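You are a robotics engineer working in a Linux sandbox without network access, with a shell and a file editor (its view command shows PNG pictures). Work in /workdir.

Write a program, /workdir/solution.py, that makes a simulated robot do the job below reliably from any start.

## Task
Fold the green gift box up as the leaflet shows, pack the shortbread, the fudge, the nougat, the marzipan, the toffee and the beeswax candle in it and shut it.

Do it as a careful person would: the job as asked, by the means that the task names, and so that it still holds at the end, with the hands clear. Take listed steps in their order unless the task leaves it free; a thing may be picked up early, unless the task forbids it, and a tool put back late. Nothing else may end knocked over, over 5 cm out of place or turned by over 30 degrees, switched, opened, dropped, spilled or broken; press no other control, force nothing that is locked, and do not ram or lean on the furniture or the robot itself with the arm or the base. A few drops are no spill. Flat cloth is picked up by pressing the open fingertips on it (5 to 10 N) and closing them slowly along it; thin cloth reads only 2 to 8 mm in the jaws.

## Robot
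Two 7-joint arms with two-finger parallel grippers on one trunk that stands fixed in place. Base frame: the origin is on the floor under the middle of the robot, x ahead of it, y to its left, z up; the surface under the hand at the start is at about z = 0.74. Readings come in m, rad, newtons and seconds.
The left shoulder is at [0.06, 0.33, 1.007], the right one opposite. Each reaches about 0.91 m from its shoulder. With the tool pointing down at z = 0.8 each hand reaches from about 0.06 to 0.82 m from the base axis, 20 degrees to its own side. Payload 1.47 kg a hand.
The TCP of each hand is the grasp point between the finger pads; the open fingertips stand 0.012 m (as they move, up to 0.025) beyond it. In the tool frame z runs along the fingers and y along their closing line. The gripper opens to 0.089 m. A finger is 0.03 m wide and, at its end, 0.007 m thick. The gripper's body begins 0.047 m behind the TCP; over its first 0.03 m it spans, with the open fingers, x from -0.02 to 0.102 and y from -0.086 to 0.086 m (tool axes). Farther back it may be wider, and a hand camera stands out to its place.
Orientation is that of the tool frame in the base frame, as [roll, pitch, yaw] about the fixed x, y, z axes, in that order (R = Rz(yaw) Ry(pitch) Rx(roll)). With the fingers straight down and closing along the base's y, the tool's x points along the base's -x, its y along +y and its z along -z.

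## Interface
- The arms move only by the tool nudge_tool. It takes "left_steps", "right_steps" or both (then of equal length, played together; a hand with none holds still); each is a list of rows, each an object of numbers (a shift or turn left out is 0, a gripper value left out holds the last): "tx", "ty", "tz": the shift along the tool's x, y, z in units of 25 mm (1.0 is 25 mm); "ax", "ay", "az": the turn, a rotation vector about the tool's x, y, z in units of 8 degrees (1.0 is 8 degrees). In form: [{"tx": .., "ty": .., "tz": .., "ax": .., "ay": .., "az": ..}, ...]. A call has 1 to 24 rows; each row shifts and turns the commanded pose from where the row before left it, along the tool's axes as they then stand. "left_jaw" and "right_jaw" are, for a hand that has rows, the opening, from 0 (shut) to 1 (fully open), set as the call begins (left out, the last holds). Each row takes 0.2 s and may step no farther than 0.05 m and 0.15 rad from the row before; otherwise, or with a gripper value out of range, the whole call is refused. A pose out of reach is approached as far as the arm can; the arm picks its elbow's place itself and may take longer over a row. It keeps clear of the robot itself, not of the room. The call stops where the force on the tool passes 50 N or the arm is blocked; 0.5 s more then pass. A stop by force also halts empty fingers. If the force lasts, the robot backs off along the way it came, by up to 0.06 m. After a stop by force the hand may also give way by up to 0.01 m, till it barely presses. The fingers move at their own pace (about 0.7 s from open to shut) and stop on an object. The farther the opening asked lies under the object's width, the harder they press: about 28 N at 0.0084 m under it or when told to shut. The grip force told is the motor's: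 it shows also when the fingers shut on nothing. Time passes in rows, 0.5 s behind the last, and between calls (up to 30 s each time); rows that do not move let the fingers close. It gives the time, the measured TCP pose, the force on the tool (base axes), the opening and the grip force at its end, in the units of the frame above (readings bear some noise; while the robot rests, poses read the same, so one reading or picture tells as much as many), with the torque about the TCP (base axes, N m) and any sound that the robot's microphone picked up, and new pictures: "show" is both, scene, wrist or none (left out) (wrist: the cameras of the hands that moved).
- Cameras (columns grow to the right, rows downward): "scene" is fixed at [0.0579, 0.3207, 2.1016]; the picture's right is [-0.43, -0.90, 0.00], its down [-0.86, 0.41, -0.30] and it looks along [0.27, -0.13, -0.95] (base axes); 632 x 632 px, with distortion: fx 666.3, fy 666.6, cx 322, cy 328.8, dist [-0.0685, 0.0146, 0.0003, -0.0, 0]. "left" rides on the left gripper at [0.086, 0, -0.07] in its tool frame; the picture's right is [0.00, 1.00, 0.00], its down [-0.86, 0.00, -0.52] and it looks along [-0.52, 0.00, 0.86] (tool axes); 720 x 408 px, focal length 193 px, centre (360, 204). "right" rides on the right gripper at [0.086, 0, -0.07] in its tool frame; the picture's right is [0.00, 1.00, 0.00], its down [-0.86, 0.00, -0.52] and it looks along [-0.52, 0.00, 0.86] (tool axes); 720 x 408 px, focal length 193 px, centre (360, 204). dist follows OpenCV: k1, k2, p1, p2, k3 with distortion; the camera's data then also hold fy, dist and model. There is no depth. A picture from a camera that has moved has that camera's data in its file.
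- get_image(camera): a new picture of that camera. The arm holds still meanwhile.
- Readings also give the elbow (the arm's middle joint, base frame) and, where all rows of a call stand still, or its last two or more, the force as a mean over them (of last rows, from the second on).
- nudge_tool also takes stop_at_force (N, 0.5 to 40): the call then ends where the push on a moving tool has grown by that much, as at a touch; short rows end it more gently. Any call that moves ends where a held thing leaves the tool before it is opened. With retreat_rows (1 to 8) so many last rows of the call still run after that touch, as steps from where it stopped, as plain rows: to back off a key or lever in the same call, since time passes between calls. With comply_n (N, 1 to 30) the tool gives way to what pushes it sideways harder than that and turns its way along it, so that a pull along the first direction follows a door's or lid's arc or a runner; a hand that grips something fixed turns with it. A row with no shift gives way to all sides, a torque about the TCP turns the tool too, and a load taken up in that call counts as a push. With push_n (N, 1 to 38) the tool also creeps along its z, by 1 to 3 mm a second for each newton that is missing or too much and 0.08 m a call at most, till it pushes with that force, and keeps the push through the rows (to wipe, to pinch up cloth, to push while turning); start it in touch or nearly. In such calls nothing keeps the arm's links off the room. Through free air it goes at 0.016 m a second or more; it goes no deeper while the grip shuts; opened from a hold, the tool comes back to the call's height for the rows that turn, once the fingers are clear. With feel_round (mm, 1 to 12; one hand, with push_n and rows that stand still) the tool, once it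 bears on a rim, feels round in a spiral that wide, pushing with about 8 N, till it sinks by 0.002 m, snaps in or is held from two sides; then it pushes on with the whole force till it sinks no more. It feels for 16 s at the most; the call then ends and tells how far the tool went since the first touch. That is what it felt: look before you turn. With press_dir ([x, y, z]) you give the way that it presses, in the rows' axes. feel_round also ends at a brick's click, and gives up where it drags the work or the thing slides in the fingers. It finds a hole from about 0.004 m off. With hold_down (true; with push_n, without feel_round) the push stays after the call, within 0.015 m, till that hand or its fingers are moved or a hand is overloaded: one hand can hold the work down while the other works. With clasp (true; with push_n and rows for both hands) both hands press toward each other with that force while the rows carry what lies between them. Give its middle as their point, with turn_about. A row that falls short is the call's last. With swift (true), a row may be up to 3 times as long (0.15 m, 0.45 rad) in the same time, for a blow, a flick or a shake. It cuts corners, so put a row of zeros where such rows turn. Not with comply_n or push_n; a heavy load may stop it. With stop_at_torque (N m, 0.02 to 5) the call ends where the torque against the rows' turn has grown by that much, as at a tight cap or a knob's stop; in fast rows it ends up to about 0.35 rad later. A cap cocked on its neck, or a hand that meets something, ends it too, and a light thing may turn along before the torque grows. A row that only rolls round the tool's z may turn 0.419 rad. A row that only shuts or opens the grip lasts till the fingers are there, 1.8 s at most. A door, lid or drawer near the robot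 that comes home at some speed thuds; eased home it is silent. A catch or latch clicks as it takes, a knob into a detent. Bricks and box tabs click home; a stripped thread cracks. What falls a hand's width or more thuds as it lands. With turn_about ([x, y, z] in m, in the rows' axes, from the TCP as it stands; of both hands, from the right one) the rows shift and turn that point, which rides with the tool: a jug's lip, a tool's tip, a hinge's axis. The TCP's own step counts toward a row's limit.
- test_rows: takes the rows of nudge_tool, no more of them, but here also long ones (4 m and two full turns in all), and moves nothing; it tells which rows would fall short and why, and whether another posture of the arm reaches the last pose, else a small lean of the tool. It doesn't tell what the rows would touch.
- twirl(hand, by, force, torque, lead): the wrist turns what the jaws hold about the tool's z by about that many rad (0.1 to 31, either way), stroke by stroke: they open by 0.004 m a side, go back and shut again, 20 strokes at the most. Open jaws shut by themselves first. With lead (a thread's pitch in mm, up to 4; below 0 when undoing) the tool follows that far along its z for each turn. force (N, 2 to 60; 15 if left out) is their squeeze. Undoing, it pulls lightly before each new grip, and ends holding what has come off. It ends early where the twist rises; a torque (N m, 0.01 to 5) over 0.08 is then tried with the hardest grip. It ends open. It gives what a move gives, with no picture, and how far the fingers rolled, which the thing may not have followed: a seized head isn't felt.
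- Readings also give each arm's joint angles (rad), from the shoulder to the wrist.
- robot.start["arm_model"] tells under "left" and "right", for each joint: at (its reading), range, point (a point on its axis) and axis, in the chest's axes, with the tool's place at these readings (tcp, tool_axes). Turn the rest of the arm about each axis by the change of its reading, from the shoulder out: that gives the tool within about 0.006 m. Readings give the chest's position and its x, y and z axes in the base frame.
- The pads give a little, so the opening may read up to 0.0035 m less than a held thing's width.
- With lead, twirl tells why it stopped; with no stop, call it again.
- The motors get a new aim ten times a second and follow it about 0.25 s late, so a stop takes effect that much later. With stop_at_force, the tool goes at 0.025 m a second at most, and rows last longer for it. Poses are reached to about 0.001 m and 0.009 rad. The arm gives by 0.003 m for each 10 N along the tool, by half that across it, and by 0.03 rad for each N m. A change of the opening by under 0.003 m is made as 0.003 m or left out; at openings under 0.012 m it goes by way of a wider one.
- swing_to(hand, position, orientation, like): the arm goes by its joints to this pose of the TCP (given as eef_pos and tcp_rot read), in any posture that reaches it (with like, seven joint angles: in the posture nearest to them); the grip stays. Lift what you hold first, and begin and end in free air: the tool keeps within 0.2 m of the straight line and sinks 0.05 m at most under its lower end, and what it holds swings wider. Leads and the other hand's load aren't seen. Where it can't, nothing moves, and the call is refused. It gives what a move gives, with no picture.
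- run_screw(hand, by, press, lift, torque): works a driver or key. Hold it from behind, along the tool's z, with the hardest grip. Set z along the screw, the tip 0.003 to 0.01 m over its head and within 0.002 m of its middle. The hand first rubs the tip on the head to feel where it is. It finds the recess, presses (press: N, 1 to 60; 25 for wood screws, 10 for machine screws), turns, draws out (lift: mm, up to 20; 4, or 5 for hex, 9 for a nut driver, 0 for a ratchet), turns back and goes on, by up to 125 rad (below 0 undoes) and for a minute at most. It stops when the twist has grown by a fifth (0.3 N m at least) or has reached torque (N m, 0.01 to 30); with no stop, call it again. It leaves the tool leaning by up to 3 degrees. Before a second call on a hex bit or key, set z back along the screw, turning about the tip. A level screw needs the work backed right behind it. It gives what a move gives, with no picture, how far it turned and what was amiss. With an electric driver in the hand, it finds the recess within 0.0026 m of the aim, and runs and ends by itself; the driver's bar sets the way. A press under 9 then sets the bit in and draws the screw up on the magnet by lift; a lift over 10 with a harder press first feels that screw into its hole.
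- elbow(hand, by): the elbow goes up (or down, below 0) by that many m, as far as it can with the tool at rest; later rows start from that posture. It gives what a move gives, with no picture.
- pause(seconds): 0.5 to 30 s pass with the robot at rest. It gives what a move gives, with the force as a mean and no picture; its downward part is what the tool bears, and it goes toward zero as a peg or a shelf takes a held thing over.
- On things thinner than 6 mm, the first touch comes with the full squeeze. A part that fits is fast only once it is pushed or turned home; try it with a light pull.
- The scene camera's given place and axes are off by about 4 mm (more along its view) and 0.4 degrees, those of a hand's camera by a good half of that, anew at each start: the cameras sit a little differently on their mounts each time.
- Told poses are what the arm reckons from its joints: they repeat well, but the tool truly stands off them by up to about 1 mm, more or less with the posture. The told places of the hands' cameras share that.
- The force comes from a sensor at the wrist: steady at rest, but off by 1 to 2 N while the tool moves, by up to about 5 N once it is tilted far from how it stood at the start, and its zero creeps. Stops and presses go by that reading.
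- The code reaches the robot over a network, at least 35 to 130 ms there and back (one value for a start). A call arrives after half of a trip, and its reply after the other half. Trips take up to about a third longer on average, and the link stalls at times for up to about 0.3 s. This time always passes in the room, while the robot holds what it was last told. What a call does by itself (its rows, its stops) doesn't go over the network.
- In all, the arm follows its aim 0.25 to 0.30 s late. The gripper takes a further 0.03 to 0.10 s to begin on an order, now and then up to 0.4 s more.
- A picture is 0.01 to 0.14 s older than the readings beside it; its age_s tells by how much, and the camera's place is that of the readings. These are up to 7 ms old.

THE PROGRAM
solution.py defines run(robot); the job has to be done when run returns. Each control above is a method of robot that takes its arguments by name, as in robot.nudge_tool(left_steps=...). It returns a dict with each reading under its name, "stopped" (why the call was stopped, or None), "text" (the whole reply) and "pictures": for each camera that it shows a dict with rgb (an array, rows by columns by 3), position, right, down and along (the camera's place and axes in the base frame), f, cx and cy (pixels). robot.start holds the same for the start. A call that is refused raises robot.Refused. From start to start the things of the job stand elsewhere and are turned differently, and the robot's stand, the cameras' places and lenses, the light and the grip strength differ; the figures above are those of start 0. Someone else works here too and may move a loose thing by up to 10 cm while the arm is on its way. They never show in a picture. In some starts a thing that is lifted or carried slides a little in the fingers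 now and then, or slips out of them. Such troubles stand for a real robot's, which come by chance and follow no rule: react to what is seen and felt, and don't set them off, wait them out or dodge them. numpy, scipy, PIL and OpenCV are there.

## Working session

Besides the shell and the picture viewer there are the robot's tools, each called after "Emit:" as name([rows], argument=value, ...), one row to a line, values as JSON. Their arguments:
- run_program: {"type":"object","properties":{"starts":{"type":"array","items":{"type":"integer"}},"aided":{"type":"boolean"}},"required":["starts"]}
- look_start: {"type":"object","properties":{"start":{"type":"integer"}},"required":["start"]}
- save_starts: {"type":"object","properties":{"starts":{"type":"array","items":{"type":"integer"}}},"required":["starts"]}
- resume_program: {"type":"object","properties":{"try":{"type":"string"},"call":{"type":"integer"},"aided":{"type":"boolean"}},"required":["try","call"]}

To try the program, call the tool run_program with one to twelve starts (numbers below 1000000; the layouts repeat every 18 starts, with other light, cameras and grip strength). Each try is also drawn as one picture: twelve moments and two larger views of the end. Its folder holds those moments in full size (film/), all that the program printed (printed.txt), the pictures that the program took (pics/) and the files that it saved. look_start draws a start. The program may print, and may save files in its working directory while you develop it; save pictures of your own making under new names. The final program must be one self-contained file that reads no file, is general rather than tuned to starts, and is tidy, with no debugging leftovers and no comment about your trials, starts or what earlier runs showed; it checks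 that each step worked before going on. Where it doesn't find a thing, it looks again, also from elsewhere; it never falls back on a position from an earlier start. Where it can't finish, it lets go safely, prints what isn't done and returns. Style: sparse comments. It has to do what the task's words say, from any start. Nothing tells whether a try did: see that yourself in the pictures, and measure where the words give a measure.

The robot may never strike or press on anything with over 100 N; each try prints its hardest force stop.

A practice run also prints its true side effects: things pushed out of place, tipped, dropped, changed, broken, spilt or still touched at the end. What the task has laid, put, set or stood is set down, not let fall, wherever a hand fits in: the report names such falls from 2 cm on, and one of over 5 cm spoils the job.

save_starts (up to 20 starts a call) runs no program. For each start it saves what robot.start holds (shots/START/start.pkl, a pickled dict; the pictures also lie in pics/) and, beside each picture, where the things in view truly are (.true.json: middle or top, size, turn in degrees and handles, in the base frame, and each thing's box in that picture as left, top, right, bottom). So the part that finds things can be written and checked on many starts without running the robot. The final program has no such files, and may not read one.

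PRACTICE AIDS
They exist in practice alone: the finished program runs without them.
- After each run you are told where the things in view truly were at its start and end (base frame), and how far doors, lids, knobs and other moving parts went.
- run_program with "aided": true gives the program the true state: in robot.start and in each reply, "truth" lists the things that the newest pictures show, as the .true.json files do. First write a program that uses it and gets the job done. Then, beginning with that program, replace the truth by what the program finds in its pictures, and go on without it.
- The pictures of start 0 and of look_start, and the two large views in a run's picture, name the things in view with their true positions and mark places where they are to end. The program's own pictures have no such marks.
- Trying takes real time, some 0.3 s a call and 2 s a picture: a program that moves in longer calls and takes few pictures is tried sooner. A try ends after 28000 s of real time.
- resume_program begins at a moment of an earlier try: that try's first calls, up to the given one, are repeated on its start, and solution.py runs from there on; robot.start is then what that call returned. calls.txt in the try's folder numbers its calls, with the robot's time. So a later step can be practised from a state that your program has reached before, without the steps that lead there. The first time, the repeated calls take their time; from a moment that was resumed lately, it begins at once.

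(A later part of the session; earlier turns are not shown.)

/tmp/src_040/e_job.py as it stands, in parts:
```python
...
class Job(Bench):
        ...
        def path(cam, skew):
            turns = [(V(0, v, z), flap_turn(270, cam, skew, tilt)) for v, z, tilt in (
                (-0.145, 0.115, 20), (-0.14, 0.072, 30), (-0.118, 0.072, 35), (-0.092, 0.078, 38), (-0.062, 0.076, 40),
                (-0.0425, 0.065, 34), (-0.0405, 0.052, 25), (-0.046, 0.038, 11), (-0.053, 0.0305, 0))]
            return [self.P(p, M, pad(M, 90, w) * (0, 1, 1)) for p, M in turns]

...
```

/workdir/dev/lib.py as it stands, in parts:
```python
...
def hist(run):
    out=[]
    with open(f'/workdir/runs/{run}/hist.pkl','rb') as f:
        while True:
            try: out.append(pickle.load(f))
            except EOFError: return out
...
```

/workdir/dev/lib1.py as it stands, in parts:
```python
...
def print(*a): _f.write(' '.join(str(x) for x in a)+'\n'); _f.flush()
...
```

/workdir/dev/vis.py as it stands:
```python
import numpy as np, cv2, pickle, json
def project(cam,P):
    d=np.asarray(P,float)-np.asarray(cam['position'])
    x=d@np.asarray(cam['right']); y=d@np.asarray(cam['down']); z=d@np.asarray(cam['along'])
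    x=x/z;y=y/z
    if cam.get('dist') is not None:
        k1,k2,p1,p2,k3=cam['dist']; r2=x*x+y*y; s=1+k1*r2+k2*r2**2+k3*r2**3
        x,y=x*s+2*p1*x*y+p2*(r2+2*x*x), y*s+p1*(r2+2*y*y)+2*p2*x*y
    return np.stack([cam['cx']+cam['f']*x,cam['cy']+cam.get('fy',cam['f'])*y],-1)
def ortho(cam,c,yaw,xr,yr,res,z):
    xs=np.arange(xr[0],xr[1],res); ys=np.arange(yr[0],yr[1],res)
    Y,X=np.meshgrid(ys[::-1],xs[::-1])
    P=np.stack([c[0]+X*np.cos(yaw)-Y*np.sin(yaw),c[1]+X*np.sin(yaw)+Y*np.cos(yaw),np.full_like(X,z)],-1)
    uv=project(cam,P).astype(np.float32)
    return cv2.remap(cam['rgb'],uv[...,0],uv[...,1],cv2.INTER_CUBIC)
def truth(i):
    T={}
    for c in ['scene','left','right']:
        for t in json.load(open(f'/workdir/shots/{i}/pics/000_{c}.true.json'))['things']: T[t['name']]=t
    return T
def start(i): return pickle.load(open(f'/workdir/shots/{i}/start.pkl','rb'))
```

```bash
cd /workdir; cat dev/sum.sh; cat dev/lib.py; cat dev/pic.py; cat dev/mont.py; ls dev; ls runs | tail -30; ls runs/040_start21; grep -n "STEP\|RETRY\|FAILED\|stopped" runs/040_start21/log.txt | head -60
```

```text
for d in runs/$1_start*; do echo "== $d $(grep -c RETRY $d/log.txt) retries"; awk '/^STEP/{s=$0} /RETRY|FAILED|stopped:|GAP/{print "  " substr(s,6,40) " :: " substr($0,1,110)}' $d/log.txt | uniq -c; done
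import sys,os,glob; sys.path.insert(0,'/workdir/dev')
import numpy as np
np.set_printoptions(precision=3,suppress=True,linewidth=220)
for _f in sorted(glob.glob('/workdir/src/[ab]*.py')): exec(compile(open(_f).read(),_f,'exec'))
from vis import start, truth
def overlay(box,state,view,S=2):
    im=cv2.resize(np.uint8(view.picture['rgb']),None,fx=S,fy=S,interpolation=cv2.INTER_CUBIC)
    panel,_,px,n,d=box.edges(state,view); off,plain=view.find_edges(px,n,8)
    for p,o,pl,dd in zip(px,off,plain,d):
        c=(0,255,255) if abs(o)<1.3+0.0012*view.f/dd else (255,0,0) if pl else (255,255,0)
        cv2.circle(im,tuple(np.round(((p+.5)*S-.5)*8).astype(int)),int(5*S+2),c,-1,cv2.LINE_AA,3)
    return im

import pickle
from PIL import Image
def hist(run):
    out=[]
    with open(f'/workdir/runs/{run}/hist.pkl','rb') as f:
        while True:
            try: out.append(pickle.load(f))
            except EOFError: return out
def picmap(run):
    calls=[int(l.split()[0]) for l in open(f'/workdir/runs/{run}/calls.txt') if 'get_image' in l]
    pics=[p for p in sorted(glob.glob(f'/workdir/runs/{run}/pics/*.png'),key=lambda p:int(os.path.basename(p).split('_')[0])) if not os.path.basename(p).startswith('000')]
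    return dict(zip(calls,pics))
def load_views(run,rec,pm=None):
    pm=pm or picmap(run)
    return [View(h,dict(c,rgb=np.array(Image.open(pm[n]).convert('RGB'))),rec[7][h],rec[8][h]) for h,n,c in rec[3]]
import sys,glob,os
run=sys.argv[1]
calls=[int(l.split()[0]) for l in open(f'/workdir/runs/{run}/calls.txt') if 'get_image' in l]
pics=[p for p in sorted(glob.glob(f'/workdir/runs/{run}/pics/*.png'),key=lambda p:int(os.path.basename(p).split('_')[0])) if not os.path.basename(p).startswith('000')]
m=dict(zip(calls[-len(pics):],pics))
print(' '.join(m[int(a)] for a in sys.argv[2:]))
import sys,glob
from PIL import Image, ImageDraw
def mont(files,out,cols=2,scale=1.0,crop=None):
    ims=[Image.open(f).convert('RGB') for f in files]
    if crop: ims=[i.crop(crop) for i in ims]
    ims=[i.resize((int(i.width*scale),int(i.height*scale)),Image.LANCZOS) for i in ims]
    w=max(i.width for i in ims); h=max(i.height for i in ims)
    W=Image.new('RGB',(w*cols,h*((len(ims)+cols-1)//cols)))
    for k,(i,f) in enumerate(zip(ims,files)):
        ImageDraw.Draw(i).text((3,3),f.split('/')[-1],fill=(255,255,0)); W.paste(i,((k%cols)*w,(k//cols)*h))
    W.save(out)
if __name__=='__main__':
    import argparse; a=argparse.ArgumentParser(); a.add_argument('f',nargs='+'); a.add_argument('-c',type=int,default=2); a.add_argument('-s',type=float,default=1); a.add_argument('-k',default=None); a.add_argument('-o',default='/workdir/pics/m.png'); a=a.parse_args()
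    mont(a.f,a.o,a.c,a.s,tuple(map(int,a.k.split(','))) if a.k else None)
data.py
dbg3.py
e1.py
e10.py
e11.py
e12.py
e13.py
e14.py
e15.py
e16.py
e17.py
e18.py
e19.py
e2.py
e20.py
e21.py
e22.py
e23.py
e24.py
e3.py
e4.py
e5.py
e6.py
e7.py
e8.py
e9.py
ed.py
fake.py
fence.py
fitc.py
fold3.py
kin.py
kin3.py
lib.py
lib0.py
lib1.py
lib2.py
mont.py
off.py
ov.py
pic.py
rig3.py
sum.sh
t1.py
t2.py
t3.py
t4.py
tcarve.py
tcol.py
tfind.py
tgeo.py
tsearch.py
tsee.py
vis.py
why.py
why2.py
why3.py
038_start1
038_start12
038_start13
038_start3
038_start7
038_start8
039_start0
039_start10
039_start11
039_start14
039_start15
039_start16
039_start17
039_start2
039_start4
039_start5
039_start6
039_start9
040_start0
040_start11
040_start14
040_start19
040_start21
040_start25
040_start26
040_start30
040_start31
040_start4
040_start5
040_start9
calls.txt
film
film.png
hist.pkl
log.txt
pics
printed.txt
solution.py
13:STEP folding the near side ('near side',)
26:STEP folding the far side ('far side',)
44:STEP folding an ear (1,)
51:STEP folding an ear (-1,)
60:STEP folding an ear (-1,)
67:STEP folding an ear (1,)
76:STEP creasing the inner wall ('inner wall',)
87:STEP raising the front wall ()
94:STEP locking the front wall ()
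105:RETRY
138:STEP creasing the back wall ()
152:   stopped: stopped in row 5 (left hand): the force on the tool passed its limit at 68 N (the readings are from after the stop); the commanded pose is now the mea
154:RETRY
163:FAILED the arms would meet
```

```bash
cd /workdir; sed -n '94,170p' runs/040_start21/log.txt | cut -c1-260
```

```text
STEP locking the front wall ()
arrange right score 1.00 cost 0.00 0.00 moves 1 hold (0, 0.05, 0.003) 90.0 [-25.   0.   0.]
#153 see () t=248.7 agree=[244.  50.] d=[ 0.4  0.1 -0. ] err [0.8 1.1 0. ] fw=47 wt=6 iw=28 ns=80 nfe=82? nbe=79 fs=77 ffe=82? fbe=84
#153 hold t=248.7 l p=[-0.9 47.7  2.4] F=[-1.5  4.4 33.5]  fbe=84 fs=77 fw=47 iw=28 nbe=79 ns=80 wt=6
#156 roll t=253.5 r p=[  0.5 -43.2  66.4] F=[ 0.5 -1.5  2. ]  fbe=84 ffe=92 fw=91 iw=64 nbe=79 nfe=91 wt=10
#158 roll t=256.0 r p=[  0.4 -41.2  46.2] F=[-2.6  6.9 18. ]  fbe=84 ffe=89 fw=89 iw=96 nbe=79 nfe=90 wt=10
#159 w 0.03 0.0335 14.5 t=257.3 r p=[  0.3 -61.6  42.2] F=[-4.8  0.5 21.7]  
#160 w 0.021 0.0305 23.0 t=258.5 r p=[  0.8 -63.9  39.5] F=[-6.5 -1.  25.6]  
#161 w 0.013 0.028 22.9 t=259.7 r p=[  1.1 -65.   36.6] F=[-5.6  0.4 22.8]  
#163 w 0 0.026 21.7 t=261.0 r p=[  1.2 -66.2  33.6] F=[-3.8  1.4 18.9]  fbe=84 ffe=90 fw=90 iw=116 nbe=79 nfe=90 wt=21
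#167 see ('front wall', 'inner wall') t=264.9 agree=[198.  64.] d=[ 0.3 -0.6  0.1] err [1.1 0.5 0.1] fw=51 wt=8 iw=61 ns=85 nfe=82? nbe=79 fs=85 ffe=82? fbe=84
RETRY
arrange right score 1.00 cost 0.00 0.00 moves 1 hold (0, 0.05, 0.003) 90.0 [-25.   0.   0.]
#170 see () t=269.6 agree=[173.  65.] d=[-0.2  0.1 -0.1] err [1.  0.6 0. ] fw=51 wt=8 iw=61 ns=85 nfe=83? nbe=79(-3) fs=85 ffe=84? fbe=84
#170 hold t=269.6 l p=[-1.  47.6  2.5] F=[-1.2  3.7 32.9]  fbe=84 fs=85 fw=51 iw=61 nbe=79 ns=85 wt=8
#173 roll t=275.6 r p=[  0.  -43.   65.8] F=[-0.3 -2.6  1.6]  fbe=84 ffe=89 fw=89 iw=69 nbe=79 nfe=89 wt=9
#175 roll t=277.4 r p=[ -0.2 -48.1  34.1] F=[-0.6  5.7  3.3]  fbe=84 ffe=89 fw=88 iw=114 nbe=79 nfe=89 wt=15
#176 w 0.03 0.03 1.0 t=278.8 r p=[ -0.2 -68.3  27.9] F=[-0.6  1.6  3.3]  
#177 w 0.021 0.0225 5.0 t=280.0 r p=[ -0.3 -67.4  26.8] F=[-1.5  3.5  5.4]  
#178 w 0.013 0.0173 13.6 t=281.8 r p=[ -0.2 -69.9  25.5] F=[-2.5  2.3  7. ]  
#180 w 0 0.0105 19.2 t=283.5 r p=[ -0.1 -73.2  22.6] F=[-2.3 -0.3  4.8]  fbe=84 ffe=90 fw=91 iw=123 nbe=79 nfe=90 wt=53
#181 w 0.02 0.0208 0.9 t=284.8 r p=[  0.  -68.7  23.3] F=[-0.5  1.3  1.7]  
#182 w 0.02 0.0208 1.9 t=287.1 r p=[-50.1 -68.3  12.7] F=[1.6 1.8 1.3]  
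#184 w 0 0.0092 28.1 t=288.3 r p=[-50.7 -74.1  11.2] F=[ 0.1 -1.6  2.1]  fbe=84 fw=91 iw=122 nbe=79 nfe=90 ns=88 wt=57
#185 w 0.0125 0.014 3.4 t=289.8 r p=[-50.8 -71.9  11.8] F=[-1.9  1.9  0.3]  
#188 see () t=291.2 agree=[150.   9.] d=[-0.6 -0.8  0.2] err [0.3 0.8 0.2] fw=90 wt=51(+4) iw=122 ns=88 nfe=90 nbe=79 fs=88? ffe=90? fbe=84
arrange left score 1.00 cost 0.07 0 moves 1 -50.0
#191 press 0.003 t=298.6 l p=[ 81.2 -72.   51.7] F=[-3.1  1.3 10.1]  
#192 press 0.008 t=299.7 l p=[ 81.2 -71.9  50.9] F=[-4.8 -0.1 17.3]  
#193 press 0.012 t=300.7 l p=[ 81.5 -71.4  49.8] F=[-7.5  0.  23.3]  
#194 press 0.015 t=301.7 l p=[ 81.4 -71.4  49.7] F=[-8.4 -1.2 28.6]  
#195 press 0.018 t=302.9 l p=[ 81.6 -71.5  49.5] F=[-9.4 -1.1 34.4]  
#196 w 0.016 0.0155 0.1 t=304.1 r p=[-50.3 -71.7  12.3] F=[-0.3 -0.1 -0.2]  
#198 w 0 0.0092 27.2 t=305.4 r p=[-50.5 -72.6  12.1] F=[-0.3  0.1  1.8]  fbe=84 ffe=90 fs=88 fw=90 iw=108 nfe=90 ns=88 wt=72
#198 L t=305.4 l p=[ 81.8 -71.1  49.1] F=[-8.6 -1.1 33.6]  fbe=84 ffe=90 fs=88 fw=90 iw=108 nfe=90 ns=88 wt=72
   | heard: click, click
#199 w 0.016 0.016 0.1 t=306.7 r p=[-50.4 -71.5  12.3] F=[-0.3  0.  -0.1]  
#201 w 0 0.0092 28.3 t=307.9 r p=[-50.7 -72.8  12.2] F=[0.2 1.5 0.6]  fbe=84 ffe=90 fs=89 fw=90 iw=99 nfe=90 ns=89 wt=81
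#201 L t=307.9 l p=[ 82.2 -71.   48. ] F=[-7.4 -1.2 31.7]  fbe=84 ffe=90 fs=89 fw=90 iw=99 nfe=90 ns=89 wt=81
#202 w 0.016 0.0165 0.0 t=309.2 r p=[-50.6 -71.3  12.3] F=[-0.5  0.1 -0.1]  
#204 w 0 0.0092 27.8 t=310.4 r p=[-50.6 -72.7  11.8] F=[-0.3  1.3  2.5]  fbe=84 ffe=90 fs=89 fw=90 iw=98 nfe=90 ns=89 wt=82
#204 L t=310.4 l p=[ 82.5 -71.2  47.9] F=[-6.7 -1.8 30.9]  fbe=84 ffe=90 fs=89 fw=90 iw=98 nfe=90 ns=89 wt=82
#205 w 0.016 0.0165 0.0 t=311.9 r p=[-50.2 -72.4  12.1] F=[-0.2  0.2  0. ]  
#210 see ('front wall', 'inner wall') t=316.2 agree=[281.  19.] d=[ 0.   2.3 -0.2] err [-0.6  1.1 -0. ] fw=89 wt=82(+4) iw=97 ns=89 nfe=90 nbe=77? fs=89 ffe=90 fbe=84
STEP creasing the back wall ()
berth [0.401 0.172 6.971] [ 0.04 -0.09  0.  ]
straighten right [ 1.44  0.22 -0.45  2.16 -0.11  0.65  0.97]
arrange right score 1.00 cost 0.00 0 moves 2 0.0
#215 see () t=325.6 agree=[213.  21.] d=[ 0.1 -2.  -0.2] err [-0.5 -0.9 -0.2] fw=89 wt=82(+3) iw=97 ns=89 nfe=90 nbe=77? fs=89 ffe=90 fbe=84(-3)
#217 pinch t=328.7 r p=[  0.2 -73.9  27.5] F=[0.  0.3 0.1]  
#222 see () t=334.2 agree=[231.  12.] d=[-0.1 -0.6 -0.2] err [ 0.3 -0.5 -0.4] fw=90 wt=80(+5) iw=98(-4) ns=89 nfe=90 nbe=75? fs=89 ffe=90 fbe=84(-3)
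straighten left [-0.1  -0.38 -0.44  2.43 -0.18  1.07  0.79]
arrange right score 0.62 cost 0.00 0.16 moves 2 hold (0, 0.112, 0.003) 120.0 [-33.   0.   0.]
#227 see () t=343.0 agree=[208.  26.] d=[-0.3  1.   0.2] err [ 0.   0.5 -0.2] fw=90(-5) wt=80(+5) iw=98(-4) ns=91? nfe=90 nbe=79 fs=88? ffe=90 fbe=84
#229 hold t=346.2 l p=[  0.2 111.9   0.7] F=[ 1.1 -0.7 28.2]  
#230 hold t=347.0 l p=[  0.2 111.9   0.7] F=[ 0.9 -0.8 33.2]  
#232 see () t=347.0 agree=[178.  19.] d=[-0.1  0.   0.1] err [-0.1  0.5 -0.1] fw=90(-6) wt=80 iw=98(-4) ns=90? nfe=90 nbe=79 fs=89? ffe=90? fbe=84
#235 tip 15 t=351.3 r p=[  0.2 -64.4  72.8] F=[-0.2 -4.1  1. ]  
   stopped: stopped in row 5 (left hand): the force on the tool passed its limit at 68 N (the readings are from after the stop); the commanded pose is now the mea
#240 see ('base', 'back wall') t=357.2 agree=[234.  78.] d=[ 0.9 -3.   0.1] err [-0.1 -2.5 -0. ] base=0 fw=52 wt=45(+38) iw=69(+25) bw=7 ns=91(-3)? nfe=84(+5) nbe=79(-6) fs=89? ffe=90? fbe=83(-7)
RETRY
arrange right score 0.62 cost 0.00 0.16 moves 2 hold (0, 0.112, 0.003) 120.0 [-33.   0.   0.]
#244 see () t=363.1 agree=[194.  32.] d=[-0.4  2.2  0. ] err [-0.5 -0.3  0. ] base=0 fw=52 wt=45(+39) iw=69(+25) bw=7 ns=88? nfe=84(+5) nbe=79 fs=88? ffe=86(+4) fbe=83(-3)
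#246 hold t=366.2 l p=[  0.2 113.    1. ] F=[ 1.4 -0.5 25.3]  
#247 hold t=367.0 l p=[  0.2 113.1   0.9] F=[ 2.5 -1.2 34.1]  
#249 see () t=367.0 agree=[143.  24.] d=[-0.2 -1.3 -0.1] err [-0.7 -2.  -0.1] base=7 fw=52 wt=45(+39) iw=69(+25) bw=0 ns=88? nfe=84(+5) nbe=79 fs=89? ffe=90? fbe=83(-3)
#252 tip 15 t=371.3 r p=[  0.1 -66.7  73.4] F=[  9.3  17.8 -23.8]  
#253 tip 40 t=373.0 r p=[  0.5  -8.1 119.2] F=[  9.2  18.  -24.1]  
#254 tip 65 t=374.6 r p=[  0.1  64.7 134.4] F=[  9.5  18.  -24. ]  
FAILED the arms would meet
```

```bash
cd /workdir; sed -n '/STEP creasing the back/,/STEP folding the far wing/p' runs/040_start0/log.txt | cut -c1-240; for d in runs/040_start*; do echo $d; sed -n '/STEP creasing the back/,/STEP folding the far wing/p' $d/log.txt | grep "arrange.*hold"; done
```

```text
STEP creasing the back wall ()
berth [ 0.432  0.282 10.458] [ 0.05  -0.135  4.   ]
arrange right score 1.00 cost 0.00 0 moves 2 0.0
resync [ 0.  -1.1 -2.1] [ 0.001 -0.002  0.002]
#221 see () t=346.6 agree=[244.  10.] d=[ 0.2 -1.8 -0.1] err [-0.4 -1.7  0.4] fw=90 wt=81(+5) iw=98(-4) ns=89 nfe=90 nbe=86? fs=89 ffe=90 fbe=86
#223 pinch t=349.9 r p=[ -0.3 -72.5  26.7] F=[-0.1  0.1 -0.3]  
#228 see () t=356.4 agree=[254.  11.] d=[0.6 0.3 0.2] err [ 0.2 -1.4  0.6] fw=90 wt=79(+7) iw=100(-6) ns=89 nfe=90 nbe=84? fs=89 ffe=90 fbe=86(-4)
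straighten left [-0.17 -0.38 -0.38  2.44 -0.16  1.06  0.77]
arrange right score 0.62 cost 0.00 0.16 moves 2 hold (0, 0.112, 0.003) 120.0 [-33.   0.   0.]
resync [-0.1  1.1 -1.8] [-0.     0.001 -0.001]
#234 see () t=367.1 agree=[198.  26.] d=[-0.4  1.5  0. ] err [-0.1  0.1  0.6] fw=90(-3) wt=79(+7) iw=100(-6) ns=90? nfe=90 nbe=85(-4) fs=89? ffe=90? fbe=86(-3)
#236 hold t=370.4 l p=[ -0.2 112.2   0.6] F=[ 1.5 -1.2 27.2]  
#237 hold t=371.3 l p=[ -0.3 112.2   0.6] F=[ 1.  -0.9 32.2]  
#239 see () t=371.3 agree=[149.  18.] d=[-0.2 -0.6 -0.1] err [-0.3 -0.5  0.5] fw=90(-5) wt=79(+6) iw=100(-6) ns=90? nfe=90 nbe=85(-4) fs=90? ffe=90? fbe=86(-8)
#242 tip 15 t=375.8 r p=[  0.3 -63.7  73.3] F=[-1.7 -4.5  0.8]  
#243 tip 40 t=377.4 r p=[  0.3 -18.7 127.7] F=[ 0.2 -2.3  1. ]  
#244 tip 65 t=379.1 r p=[ -0.2  45.2 156.2] F=[ 0.7 -1.2  2.3]  
#246 tip 93 t=380.8 r p=[  2.3 118.1 165.4] F=[-1.2 -6.4 12. ]  bw=90 fbe=90 fw=90 iw=100 nbe=90 nfe=90 wt=79
#250 see ('base', 'back wall') t=386.8 agree=[166.  12.] d=[ 0.4 -1.8 -0. ] err [-0.3 -1.7 -0.5] base=39 fw=90(-6) wt=79(+5) iw=100(-6) ns=90? nfe=90 nbe=85(-3) fs=90? ffe=90? fbe=85(-4)
STEP folding the far wing ('far wing',)
runs/040_start0
arrange right score 0.62 cost 0.00 0.16 moves 2 hold (0, 0.112, 0.003) 120.0 [-33.   0.   0.]
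runs/040_start11
arrange right score 0.62 cost 0.00 0.16 moves 2 hold (0, 0.112, 0.003) 120.0 [-33.   0.   0.]
runs/040_start14
arrange right score 0.62 cost 0.00 0.16 moves 2 hold (0, 0.112, 0.003) 120.0 [-33.   0.   0.]
runs/040_start19
arrange right score 0.62 cost 0.00 0.16 moves 2 hold (0, 0.112, 0.003) 120.0 [-33.   0.   0.]
runs/040_start21
arrange right score 0.62 cost 0.00 0.16 moves 2 hold (0, 0.112, 0.003) 120.0 [-33.   0.   0.]
arrange right score 0.62 cost 0.00 0.16 moves 2 hold (0, 0.112, 0.003) 120.0 [-33.   0.   0.]
runs/040_start25
arrange right score 0.62 cost 0.00 0.16 moves 2 hold (0, 0.112, 0.003) 120.0 [-33.   0.   0.]
runs/040_start26
arrange right score 0.62 cost 0.00 0.16 moves 2 hold (0, 0.112, 0.003) 120.0 [-33.   0.   0.]
runs/040_start30
arrange right score 0.62 cost 0.00 0.16 moves 2 hold (0, 0.112, 0.003) 120.0 [-33.   0.   0.]
runs/040_start31
arrange right score 0.62 cost 0.00 0.16 moves 2 hold (0, 0.112, 0.003) 120.0 [-33.   0.   0.]
runs/040_start4
arrange right score 0.62 cost 0.00 0.16 moves 2 hold (0, 0.112, 0.003) 120.0 [-33.   0.   0.]
runs/040_start5
arrange right score 0.62 cost 0.00 0.16 moves 2 hold (0, 0.112, 0.003) 120.0 [-33.   0.   0.]
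runs/040_start9
arrange right score 0.62 cost 0.00 0.16 moves 2 hold (0, 0.112, 0.003) 120.0 [-33.   0.   0.]
```

```bash
cd /workdir; sed -n '225,245p' runs/040_start21/calls.txt | cut -c1-200; ls runs/040_start21/film; python - <<'E'
import sys; sys.path.insert(0,'dev')
from lib import *
for r in hist('040_start21'):
    if r[0]=='call' and 229<=r[1]<=238:
        o=r[4]; print(r[1],r[2],r[3],o['clock']); print('  L',o['left_eef_pos'],o['left_ft_force'],o['left_torque'],'R',o['right_eef_pos'],o['right_ft_force'],o['right_torque'],o['stopped'])
E
python dev/mont.py $(python dev/pic.py 040_start21 231 232 239 240) -c 2 -s 1.2
```

```text
225 343.0 s nudge_tool
226 343.1 s get_image
227 343.2 s get_image
228 344.3 s nudge_tool
229 346.2 s nudge_tool
230 347.0 s nudge_tool
231 347.1 s get_image
232 347.2 s get_image
233 348.7 s nudge_tool
234 349.7 s nudge_tool
235 351.3 s nudge_tool
236 353.0 s nudge_tool
237 354.6 s nudge_tool
238 357.2 s nudge_tool
239 357.3 s get_image
240 357.4 s get_image
241 361.5 s nudge_tool
242 363.1 s nudge_tool
243 363.2 s get_image
244 363.3 s get_image
245 364.4 s nudge_tool
00_0s.png
01_27s.png
02_45s.png
03_68s.png
04_95s.png
05_112s.png
06_144s.png
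07_171s.png
08_214s.png
09_270s.png
10_319s.png
11_379s.png
229 nudge_tool {} 346.2
  L [0.4296, 0.1912, 0.7701] [1.5, -0.1, 28.0] [-0.12, 0.12, 0.01] R [0.4536, -0.0282, 0.8417] [0.3, 0.2, -0.1] [-0.01, 0.03, 0.01] None
230 nudge_tool {} 347.0
  L [0.4295, 0.1912, 0.7701] [1.3, -0.2, 33.0] [-0.15, 0.15, 0.01] R [0.4535, -0.0282, 0.8417] [0.3, 0.3, 0.0] [-0.04, 0.04, 0.0] None
233 nudge_tool {} 348.7
  L [0.4295, 0.1912, 0.7701] [1.2, -0.2, 32.7] [-0.14, 0.13, 0.01] R [0.4526, -0.0208, 0.7923] [0.2, 0.0, -0.3] [0.02, 0.02, 0.0] None
234 nudge_tool {} 349.7
  L [0.4295, 0.1912, 0.7701] [1.4, 0.0, 32.9] [-0.14, 0.15, 0.0] R [0.453, -0.0188, 0.792] [-0.5, -4.0, 1.4] [-0.09, 0.02, 0.02] None
235 nudge_tool {'push_n': 8, 'press_dir': [-0.8870108331782218, -1.0223275784848398e-16, 0.4617486132350339]} 351.3
  L [0.4295, 0.1913, 0.7701] [1.5, -0.2, 32.8] [-0.14, 0.15, 0.0] R [0.4514, -0.0056, 0.8306] [0.5, -4.1, 0.7] [-0.1, 0.06, 0.02] None
236 nudge_tool {'push_n': 8, 'press_dir': [-0.6755902076156604, -6.979015891073532e-17, 0.737277336810124]} 353.0
  L [0.4295, 0.1919, 0.7713] [-1.7, 2.4, 5.1] [0.02, 0.11, -0.02] R [0.4482, 0.0247, 0.8755] [0.2, -1.5, 1.2] [-0.1, -0.01, 0.0] stopped in row 5 (left hand): the force on the tool passed its limit at 68 N (the readings are from after the stop); the commanded pose is now the measured one
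237 nudge_tool {'right_jaw': 0.0} 354.6
  L [0.4297, 0.1917, 0.771] [-0.3, 1.5, 3.0] [-0.04, 0.05, -0.02] R [0.4485, 0.0245, 0.9054] [0.2, 0.4, -0.1] [-0.06, 0.04, 0.02] None
238 nudge_tool {'left_jaw': 0.0} 357.2
  L [0.4299, 0.1924, 0.8714] [0.3, 0.6, -0.6] [-0.14, 0.02, -0.01] R [0.4487, 0.0243, 0.9049] [0.3, 0.3, 0.0] [-0.04, 0.04, 0.01] None
```

View /workdir/pics/m.png

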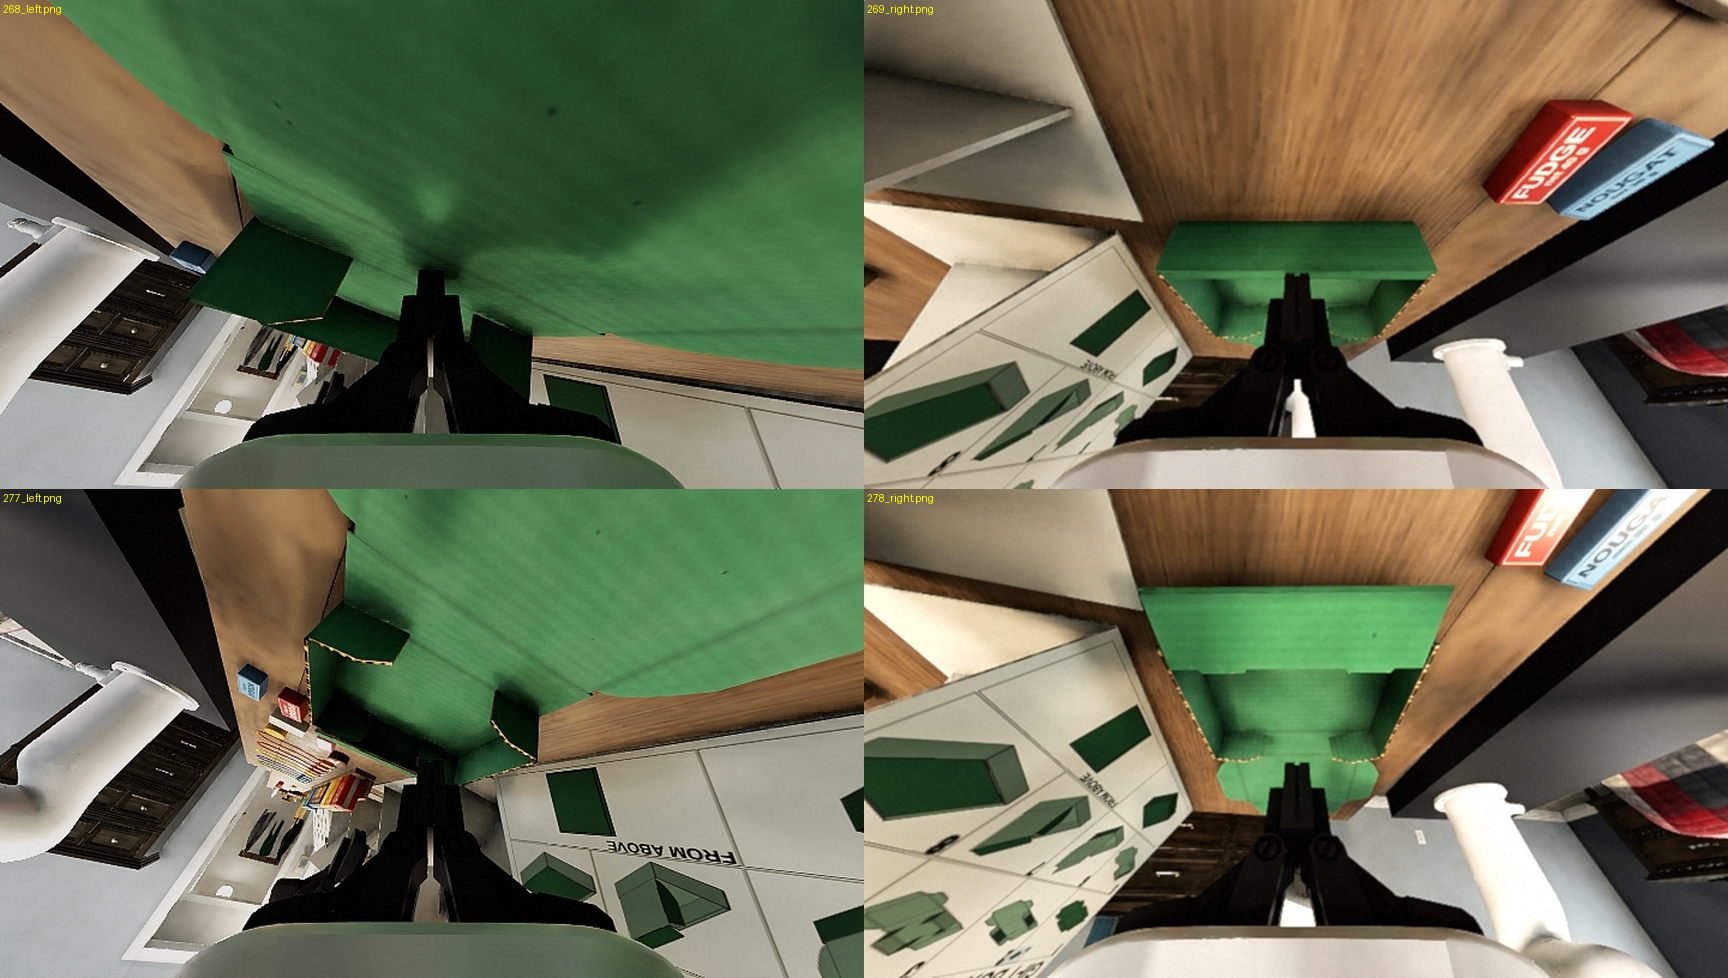

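```bash
cd /workdir; sh dev/sum.sh 040 | cut -c1-170; sh dev/sum.sh 039 | grep -i "force on" | cut -c1-170;  sh dev/sum.sh 038 | grep -i "force on" | cut -c1-170
```

```text
== runs/040_start0 2 retries
      1   locking the front wall () :: RETRY
      1   packing the shortbread ('shortbread',) ::    stopped: stopped in row 2 (right hand): the force on the tool changed by as much as was asked; the commande
      1   packing the shortbread ('shortbread',) :: RETRY
      1   shutting the lid () ::    stopped: stopped in row 15 (left hand): the held thing left the tool; the commanded pose is now the measure
== runs/040_start11 4 retries
      1   locking the front wall () ::    stopped: stopped in row 4 (right hand): the held thing left the tool; the commanded pose is now the measure
      2   folding the near wing ('near wing',) ::    stopped: stopped in row 3 (right hand): the held thing left the tool; the commanded pose is now the measure
      1   packing the toffee ('toffee',) ::    stopped: stopped in row 4 (right hand): the held thing left the tool; the commanded pose is now the measure
      2   packing the toffee ('toffee',) :: RETRY
      1   packing the toffee ('toffee',) ::    stopped: stopped in row 6 (right hand): the force on the tool changed by as much as was asked; the commande
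      1   packing the toffee ('toffee',) :: RETRY
      1   packing the toffee ('toffee',) ::    stopped: stopped in row 3 (right hand): the force on the tool changed by as much as was asked; the commande
      1   packing the toffee ('toffee',) :: RETRY
== runs/040_start14 1 retries
      1   locking the front wall () :: RETRY
      1   packing the shortbread ('shortbread',) ::    stopped: stopped in row 8 (right hand): the force on the tool changed by as much as was asked; the commande
      1   packing the fudge ('fudge',) ::    stopped: stopped in row 8 (right hand): the force on the tool changed by as much as was asked; the commande
      1   packing the marzipan ('marzipan',) ::    stopped: stopped in row 8 (right hand): the force on the tool changed by as much as was asked; the commande
      1   packing the beeswax candle ('beeswax can ::    stopped: stopped in row 8 (right hand): the force on the tool changed by as much as was asked; the commande
== runs/040_start19 1 retries
      1   locking the front wall () :: RETRY
      1   shutting the lid () ::    stopped: stopped in row 5 (left hand): the held thing left the tool; the commanded pose is now the measured
== runs/040_start21 2 retries
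      1   locking the front wall () :: RETRY
      1   creasing the back wall () ::    stopped: stopped in row 5 (left hand): the force on the tool passed its limit at 68 N (the readings are fro
      1   creasing the back wall () :: RETRY
      1   creasing the back wall () :: FAILED the arms would meet
== runs/040_start25 3 retries
      1   locking the front wall () ::    stopped: stopped in row 8 (right hand): the held thing left the tool; the commanded pose is now the measure
      1   locking the front wall () ::    stopped: stopped in row 2 (right hand): the held thing left the tool; the commanded pose is now the measure
      1   packing the fudge ('fudge',) :: RETRY
      1   packing the toffee ('toffee',) :: RETRY
      1   packing the toffee ('toffee',) ::    stopped: stopped in row 7 (right hand): the force on the tool changed by as much as was asked; the commande
      1   packing the toffee ('toffee',) :: RETRY
      1   shutting the lid () ::    stopped: stopped in row 15 (left hand): the held thing left the tool; the commanded pose is now the measure
== runs/040_start26 3 retries
      1   locking the front wall () :: RETRY
      1   locking the front wall () ::    stopped: stopped in row 2 (left hand): the force on the tool passed its limit at 50 N (the readings are fro
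      1   locking the front wall () :: RETRY
      1   locking the front wall () ::    stopped: stopped in row 2 (right hand): the held thing left the tool; the commanded pose is now the measure
      1   packing the toffee ('toffee',) ::    stopped: stopped in row 8 (right hand): the force on the tool changed by as much as was asked; the commande
      1   shutting the lid () ::    stopped: stopped in row 17 (right hand): the force on the tool passed its limit at 63 N (the readings are f
      1   shutting the lid () :: RETRY
== runs/040_start30 2 retries
      1   locking the front wall () :: RETRY
      1   packing the nougat ('nougat',) ::    stopped: stopped in row 4 (right hand): the held thing left the tool; the commanded pose is now the measure
      1   packing the nougat ('nougat',) :: RETRY
== runs/040_start31 1 retries
      1   locking the front wall () :: RETRY
== runs/040_start4 4 retries
      1   creasing the inner wall ('inner wall',) ::    stopped: stopped in row 4 (left hand): the force on the tool passed its limit at 50 N (the readings are fro
      1   creasing the inner wall ('inner wall',) :: RETRY
      1   locking the front wall () :: RETRY
      1   packing the shortbread ('shortbread',) :: RETRY
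      1   packing the shortbread ('shortbread',) ::    stopped: stopped in row 8 (right hand): the force on the tool changed by as much as was asked; the commande
      1   packing the fudge ('fudge',) ::    stopped: stopped in row 3 (right hand): the force on the tool changed by as much as was asked; the commande
      1   packing the fudge ('fudge',) :: RETRY
      1   packing the nougat ('nougat',) ::    stopped: stopped in row 8 (right hand): the force on the tool changed by as much as was asked; the commande
      1   packing the marzipan ('marzipan',) :: FAILED there is no free way for a hand
== runs/040_start5 3 retries
      1   folding the near side ('near side',) ::    stopped: stopped in row 9 (left hand): the force on the tool passed its limit at 50 N (the readings are fro
      1   folding the near side ('near side',) :: RETRY
      1   locking the front wall () ::    stopped: stopped in row 5 (left hand): the force on the tool passed its limit at 50 N (the readings are fro
      1   locking the front wall () :: RETRY
      3   folding the near wing ('near wing',) ::    stopped: stopped in row 3 (right hand): the held thing left the tool; the commanded pose is now the measure
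      1   packing the shortbread ('shortbread',) :: RETRY
      1   shutting the lid () ::    stopped: stopped in row 15 (left hand): the held thing left the tool; the commanded pose is now the measure
== runs/040_start9 3 retries
      1   locking the front wall () :: RETRY
      1   packing the nougat ('nougat',) ::    stopped: stopped in row 8 (right hand): the force on the tool changed by as much as was asked; the commande
      1   packing the marzipan ('marzipan',) :: RETRY
      1   shutting the lid () :: RETRY
      1   packing the toffee ('toffee',) ::    stopped: stopped in row 2 (right hand): the force on the tool changed by as much as was asked; the commande
      1   packing the toffee ('toffee',) ::    stopped: stopped in row 2 (right hand): the force on the tool changed by as much as was asked; the commande
      1   packing the toffee ('toffee',) ::    stopped: stopped in row 3 (right hand): the force on the tool changed by as much as was asked; the commande
      1   packing the toffee ('toffee',) ::    stopped: stopped in row 2 (right hand): the force on the tool changed by as much as was asked; the commande
      1   packing the toffee ('toffee',) ::    stopped: stopped in row 3 (right hand): the force on the tool changed by as much as was asked; the commande
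      1   folding an ear (-1,) ::    stopped: stopped in row 11 (right hand): the force on the tool passed its limit at 50 N (the readings are f
      1   packing the shortbread ('shortbread',) ::    stopped: stopped in row 7 (right hand): the force on the tool changed by as much as was asked; the commande
      1   packing the marzipan ('marzipan',) ::    stopped: stopped in row 8 (right hand): the force on the tool changed by as much as was asked; the commande
      1   packing the fudge ('fudge',) ::    stopped: stopped in row 8 (right hand): the force on the tool changed by as much as was asked; the commande
      1   packing the marzipan ('marzipan',) ::    stopped: stopped in row 3 (right hand): the force on the tool changed by as much as was asked; the commande
      1   packing the shortbread ('shortbread',) ::    stopped: stopped in row 8 (right hand): the force on the tool changed by as much as was asked; the commande
      1   packing the nougat ('nougat',) ::    stopped: stopped in row 8 (right hand): the force on the tool changed by as much as was asked; the commande
      1   packing the beeswax candle ('beeswax can ::    stopped: stopped in row 7 (right hand): the force on the tool passed its limit at 50 N (the readings are fr
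      1   folding the near side ('near side',) ::    stopped: stopped in row 5 (left hand): the force on the tool passed its limit at 50 N (the readings are fro
      1   locking the front wall () ::    stopped: stopped in row 15 (right hand): the force on the tool passed its limit at 58 N (the readings are f
      1   folding the near side ('near side',) ::    stopped: stopped in row 10 (left hand): the force on the tool passed its limit at 50 N (the readings are fr
      1   creasing the inner wall ('inner wall',) ::    stopped: stopped in row 5 (left hand): the force on the tool passed its limit at 50 N (the readings are fro
```

```bash
cd /workdir; for s in 4 5 26; do echo == $s; grep -B5 -A2 "force on the tool passed" runs/040_start$s/log.txt | cut -c1-200; done; cat dev/dbg3.py | head -40
```

```text
== 4
#124 see () t=223.0 agree=[208.  25.] d=[ 0.4 -0.7  0.2] err [ 0.7 -0.3  0.4] ns=80? nfe=81 nbe=82 fs=81? ffe=81 fbe=84
#126 hold t=226.1 l p=[ 1.2 49.9  2.2] F=[-0.3 -0.4 32.6]  
#128 see () t=226.1 agree=[135.  24.] d=[ 0.2 -0.2  0. ] err [ 1.  -0.5  0.4] ns=79 nfe=84? nbe=82 fs=80 ffe=81? fbe=84
#130 in t=229.3 r p=[   0.  -176.5    0.7] F=[-0.3 -2.8  3.8]  
#131 in t=230.5 r p=[   0.5 -175.     0.4] F=[ -3.3 -13.2   6. ]  
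   stopped: stopped in row 4 (left hand): the force on the tool passed its limit at 50 N (the readings are from after the stop); the commanded pose is now the mea
#136 see ('inner wall',) t=237.2 agree=[250.  39.] d=[0.2 4.5 0.2] err [ 0.2 -0.   0.6] iw=0 ns=79? nfe=81 nbe=82 fs=80? ffe=81 fbe=84
RETRY
== 5
#23 in t=42.6 r p=[-145.2   -4.6    0.1] F=[-2.9 -0.5  0.5]  
#24 in t=44.3 r p=[-143.5   -4.8   -0.2] F=[-14.1  -2.5   3.6]  
#25 a42 t=46.0 r p=[-132.7   -4.3   25.9] F=[-14.8  -2.4   4.7]  
#26 a72 t=47.2 r p=[-108.4   -4.2   45.4] F=[-7.9 -0.7 12.4]  
#29 over t=54.0 r p=[-79.9  -4.2  24.8] F=[-3.9 -0.1  1.4]  
   stopped: stopped in row 9 (left hand): the force on the tool passed its limit at 50 N (the readings are from after the stop); the commanded pose is now the mea
#34 see ('near side', 'near front ear', 'near back ear') t=61.4 agree=[259.  17.] d=[6.5 3.8 0.4] err [ 1.5 -0.2  0.1] ns=75 nfe=-5 nbe=-5(+6)
RETRY
--
#174 w 0.03 0.0323 9.9 t=257.2 r p=[  0.4 -61.5  40.4] F=[-4.9  3.  16.3]  
#175 w 0.021 0.0258 15.2 t=259.1 r p=[  0.7 -65.   38.5] F=[-6.7  0.4 19.4]  
#176 w 0.013 0.0224 23.2 t=261.0 r p=[  1.2 -66.5  36.4] F=[-4.   2.5 17.3]  
#178 w 0 0.0209 23.2 t=262.2 r p=[  1.1 -67.3  34.4] F=[-3.6  2.5 16.5]  fbe=83 ffe=90 fw=90 iw=121 nbe=82 nfe=90 wt=23
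#179 w 0.02 0.0232 10.8 t=264.0 r p=[  0.4 -65.9  25.9] F=[-0.8  2.3  4.6]  
   stopped: stopped in row 5 (left hand): the force on the tool passed its limit at 50 N (the readings are from after the stop); the commanded pose is now the mea
#184 see ('front wall', 'inner wall') t=270.6 agree=[295.  28.] d=[ 0.6 -2.4 -0.6] err [ 1.5  0.2 -0.2] fw=51 wt=11 iw=71 ns=80(+8)? nfe=85 nbe=82 fs=78(+8)? ffe=84 fbe=83
RETRY
== 26
arrange right score 1.00 cost 0.00 0.00 moves 1 hold (0, 0.05, 0.003) 90.0 [-25.   0.   0.]
#154 see () t=260.2 agree=[168.  33.] d=[-0.2  0.3  0.1] err [-0.2  0.2  0.2] fw=51 wt=8 iw=62 ns=85 nfe=85? nbe=84 fs=85 ffe=86? fbe=84
#154 hold t=260.2 l p=[ 0.  47.4  2.7] F=[-0.3  2.8 32.1]  fbe=84 fs=85 fw=51 iw=62 nbe=84 ns=85 wt=8
#157 roll t=265.1 r p=[ -0.1 -42.7  66.4] F=[-0.5 -1.7  1.7]  fbe=84 ffe=89 fw=87 iw=69 nbe=84 nfe=89 wt=9
#159 roll t=267.0 r p=[  0.  -47.7  33.9] F=[0.2 6.7 3.6]  fbe=84 ffe=89 fw=87 iw=114 nbe=84 nfe=89 wt=15
   stopped: stopped in row 2 (left hand): the force on the tool passed its limit at 50 N (the readings are from after the stop); the commanded pose is now the mea
#164 see ('front wall', 'inner wall') t=273.2 agree=[313.  41.] d=[ 0.6 -2.5  0.1] err [ 0.4 -0.4 -0.6] fw=51 wt=8 iw=64 ns=85(+3)? nfe=85 nbe=84 fs=86? ffe=85 fbe=84
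RETRY
--
#472 pushed t=751.6 l p=[-0.  43.7 66.2] F=[0.4 0.6 1.2]  bw=90 ffe=90 fw=89 iw=94 lid=55 nfe=90 tuck=54 wt=85
#474 cradle t=753.1 l p=[ 0.6 36.8 52.7] F=[0.6 0.3 1.5]  bw=90 ffe=90 fw=89 iw=94 lid=65 nfe=90 tuck=54 wt=85
#476 outside t=755.9 r p=[   1.1 -120.9   82.9] F=[-1.1 -0.2  0. ]  bw=90 fbe=90 fw=89 iw=94 lid=66 nbe=90 tuck=54 wt=85
#478 tucked t=759.2 r p=[  0.8 -79.2  53.5] F=[-0.2 -3.1  0.2]  bw=88 ffe=90 fw=89 iw=94 lid=67 nfe=90 tuck=92 wt=85
#480 down t=760.9 l p=[ 0.8 37.4 37.3] F=[-0.4  2.3  4. ]  bw=87 fbe=89 fw=89 iw=94 lid=80 nbe=89 tuck=94 wt=85
   stopped: stopped in row 17 (right hand): the force on the tool passed its limit at 63 N (the readings are from after the stop); the commanded pose is now the m
#485 see ('back wall', 'lid', 'tuck') t=770.3 agree=[162.  45.] d=[ 0.9  1.2 -0.2] err [-0.6  0.9 -0.1] base=0 fw=90 wt=86 iw=94 bw=87(-15) lid=92(-92) tuck=86(-50) ns=93(-4)? nfe=90? nbe=89(-10) nwg=
RETRY


import pickle, time
np.set_printoptions(precision=3, suppress=True, linewidth=200)
START = {'arm_model': {'left': {'at': [1.31353, -0.47002, -0.92607, 2.16508, -0.3845, 1.29189, -2.58256], 'range': [[-3.05433, 3.05433], [-2.02458, 2.05949], [-3.05433, 3.05433], [-0.05236, 3.15905], [-3.05433, 3.05433], [-1.65806, 3.10669], [-3.05433, 3.05433]], 'point': [[0.06, 0.33, 0.0], [0.06, 0.33, 0.0], [0.0262, 0.4583, 0.2612], [0.074, 0.4418, 0.2755], [0.3862, 0.283, 0.2509], [0.3862, 0.283, 0.2509], [0.4509, 0.2428, 0.154]], 'axis': [[0.0, 0.0, -1.0], [0.9671, 0.2544, 0.0], [0.1152, -0.438, -0.8915], [0.3998, 0.8421, -0.362], [-0.818, 0.506, 0.2736], [0.5258, 0.8506, -0.0014], [-0.0008, 0.0021, 1.0]], 'slides': [False, False, False, False, False, False, False], 'tcp': [0.451, 0.2425, 0.0042], 'tool_axes': [[-1.0, -0.0054, -0.0008], [-0.0054, 1.0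, -0.0022], [0.0008, -0.0021, -1.0]]}, 'right': {'at': [2.09317, -0.77493, -1.48126, 1.78634, -0.77615, 1.47917, -2.40489], 'range': [[-3.05433, 3.05433], [-2.02458, 2.05949], [-3.05433, 3.05433], [-0.05236, 3.15905], [-3.05433, 3.05433], [-1.65806, 3.10669], [-3.05433, 3.05433]], 'point': [[0.06, -0.33, 0.0], [0.06, -0.33, 0.0], [0.1623, -0.5077, 0.2093], [0.2059, -0.4787, 0.2126], [0.4987, -0.2862, 0.2364], [0.4987, -0.2862, 0.2364], [0.555, -0.2352, 0.1394]], 'axis': [[0.0, 0.0, 1.0], [-0.8667, -0.4989, 0.0], [0.3491, -0.6064, 0.7144], [-0.4325, 0.5721, 0.6969], [0.7374, 0.6692, -0.0916], [-0.6721, 0.7405, -0.001], [0.0006, -0.0008, -1.0]], 'slides': [False, False, False, False, False, False, False], 'tcp': [0.5551, -0.2354, -0.0104], 'tool_axes': [[-1.0, -0.0003, -0.0006], [-0.0003, 1.0, -0.0008], [0.0006, -0.0008, -1.0]]}}, 'chest axes': [[1.0, 0.0, 0.0], [0.0, 1.0, 0.0], [0.0, 0.0, 1.0]], 'chest position': [-0.0001, -0.0001, 1.0068]}
SHOW = 'wrist'
_f = open('log.txt', 'w')
TRUTH = {}


def note(*a):
    _f.write(' '.join(str(x) for x in a) + '\n'); _f.flush()


CALLS = [0]
HIST = []


def trace(g, control, args):
    o = g.last; CALLS[0] += 1
    for t in o.get('truth', []) or []: TRUTH[t['name']] = t
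    for l in o['text'].split('\n'):
        if l.strip() and not l.startswith(('clock', 'left_', 'right_', 'chest', 'stopped in', 'left joints', 'right joints')) and 'stops so far' not in l: note('   |', l[:220])
    if o['stopped']: note('   stopped:', o['stopped'][:150])
    HIST.append((control, {k: v for k, v in args.items() if 'steps' not in k}, [h for h in (L, R) if h + '_steps' in args], {k: v for k, v in o.items() if k not in ('pictures', 'text')})); pickle.dump(HIST, open('hist.pkl', 'wb'))
    c = [g.arm[h].capsules(g.joints(h), g.width(h)) for h in (L, R)]
    gap = segment_gaps(*c).min()
    if gap < 0.015: note(f'   GAP {gap:.3f}')


def angles(o):
    return ' '.join(f"{''.join(w[0] for w in t['name'][15:].split()) if t['name'][15:] not in ('lid','tuck') else t['name'][15:]}={t['now']:.0f}" for t in o.get('truth', []) or [] if t['name'].startswith('green gift box ') and 'now' in t and abs(t['now']) > 0.5)


def _rep(s, h, tag='', point=TIP):
    g = s.g
    note(f"#{CALLS[0]} {tag} t={g.last['clock']} {h[0]} p={np.round(s.at(h, point) * 1000, 1)} F={np.round(s.force(h), 1)} ", angles(g.last))


def _true(s, fresh=True):
```

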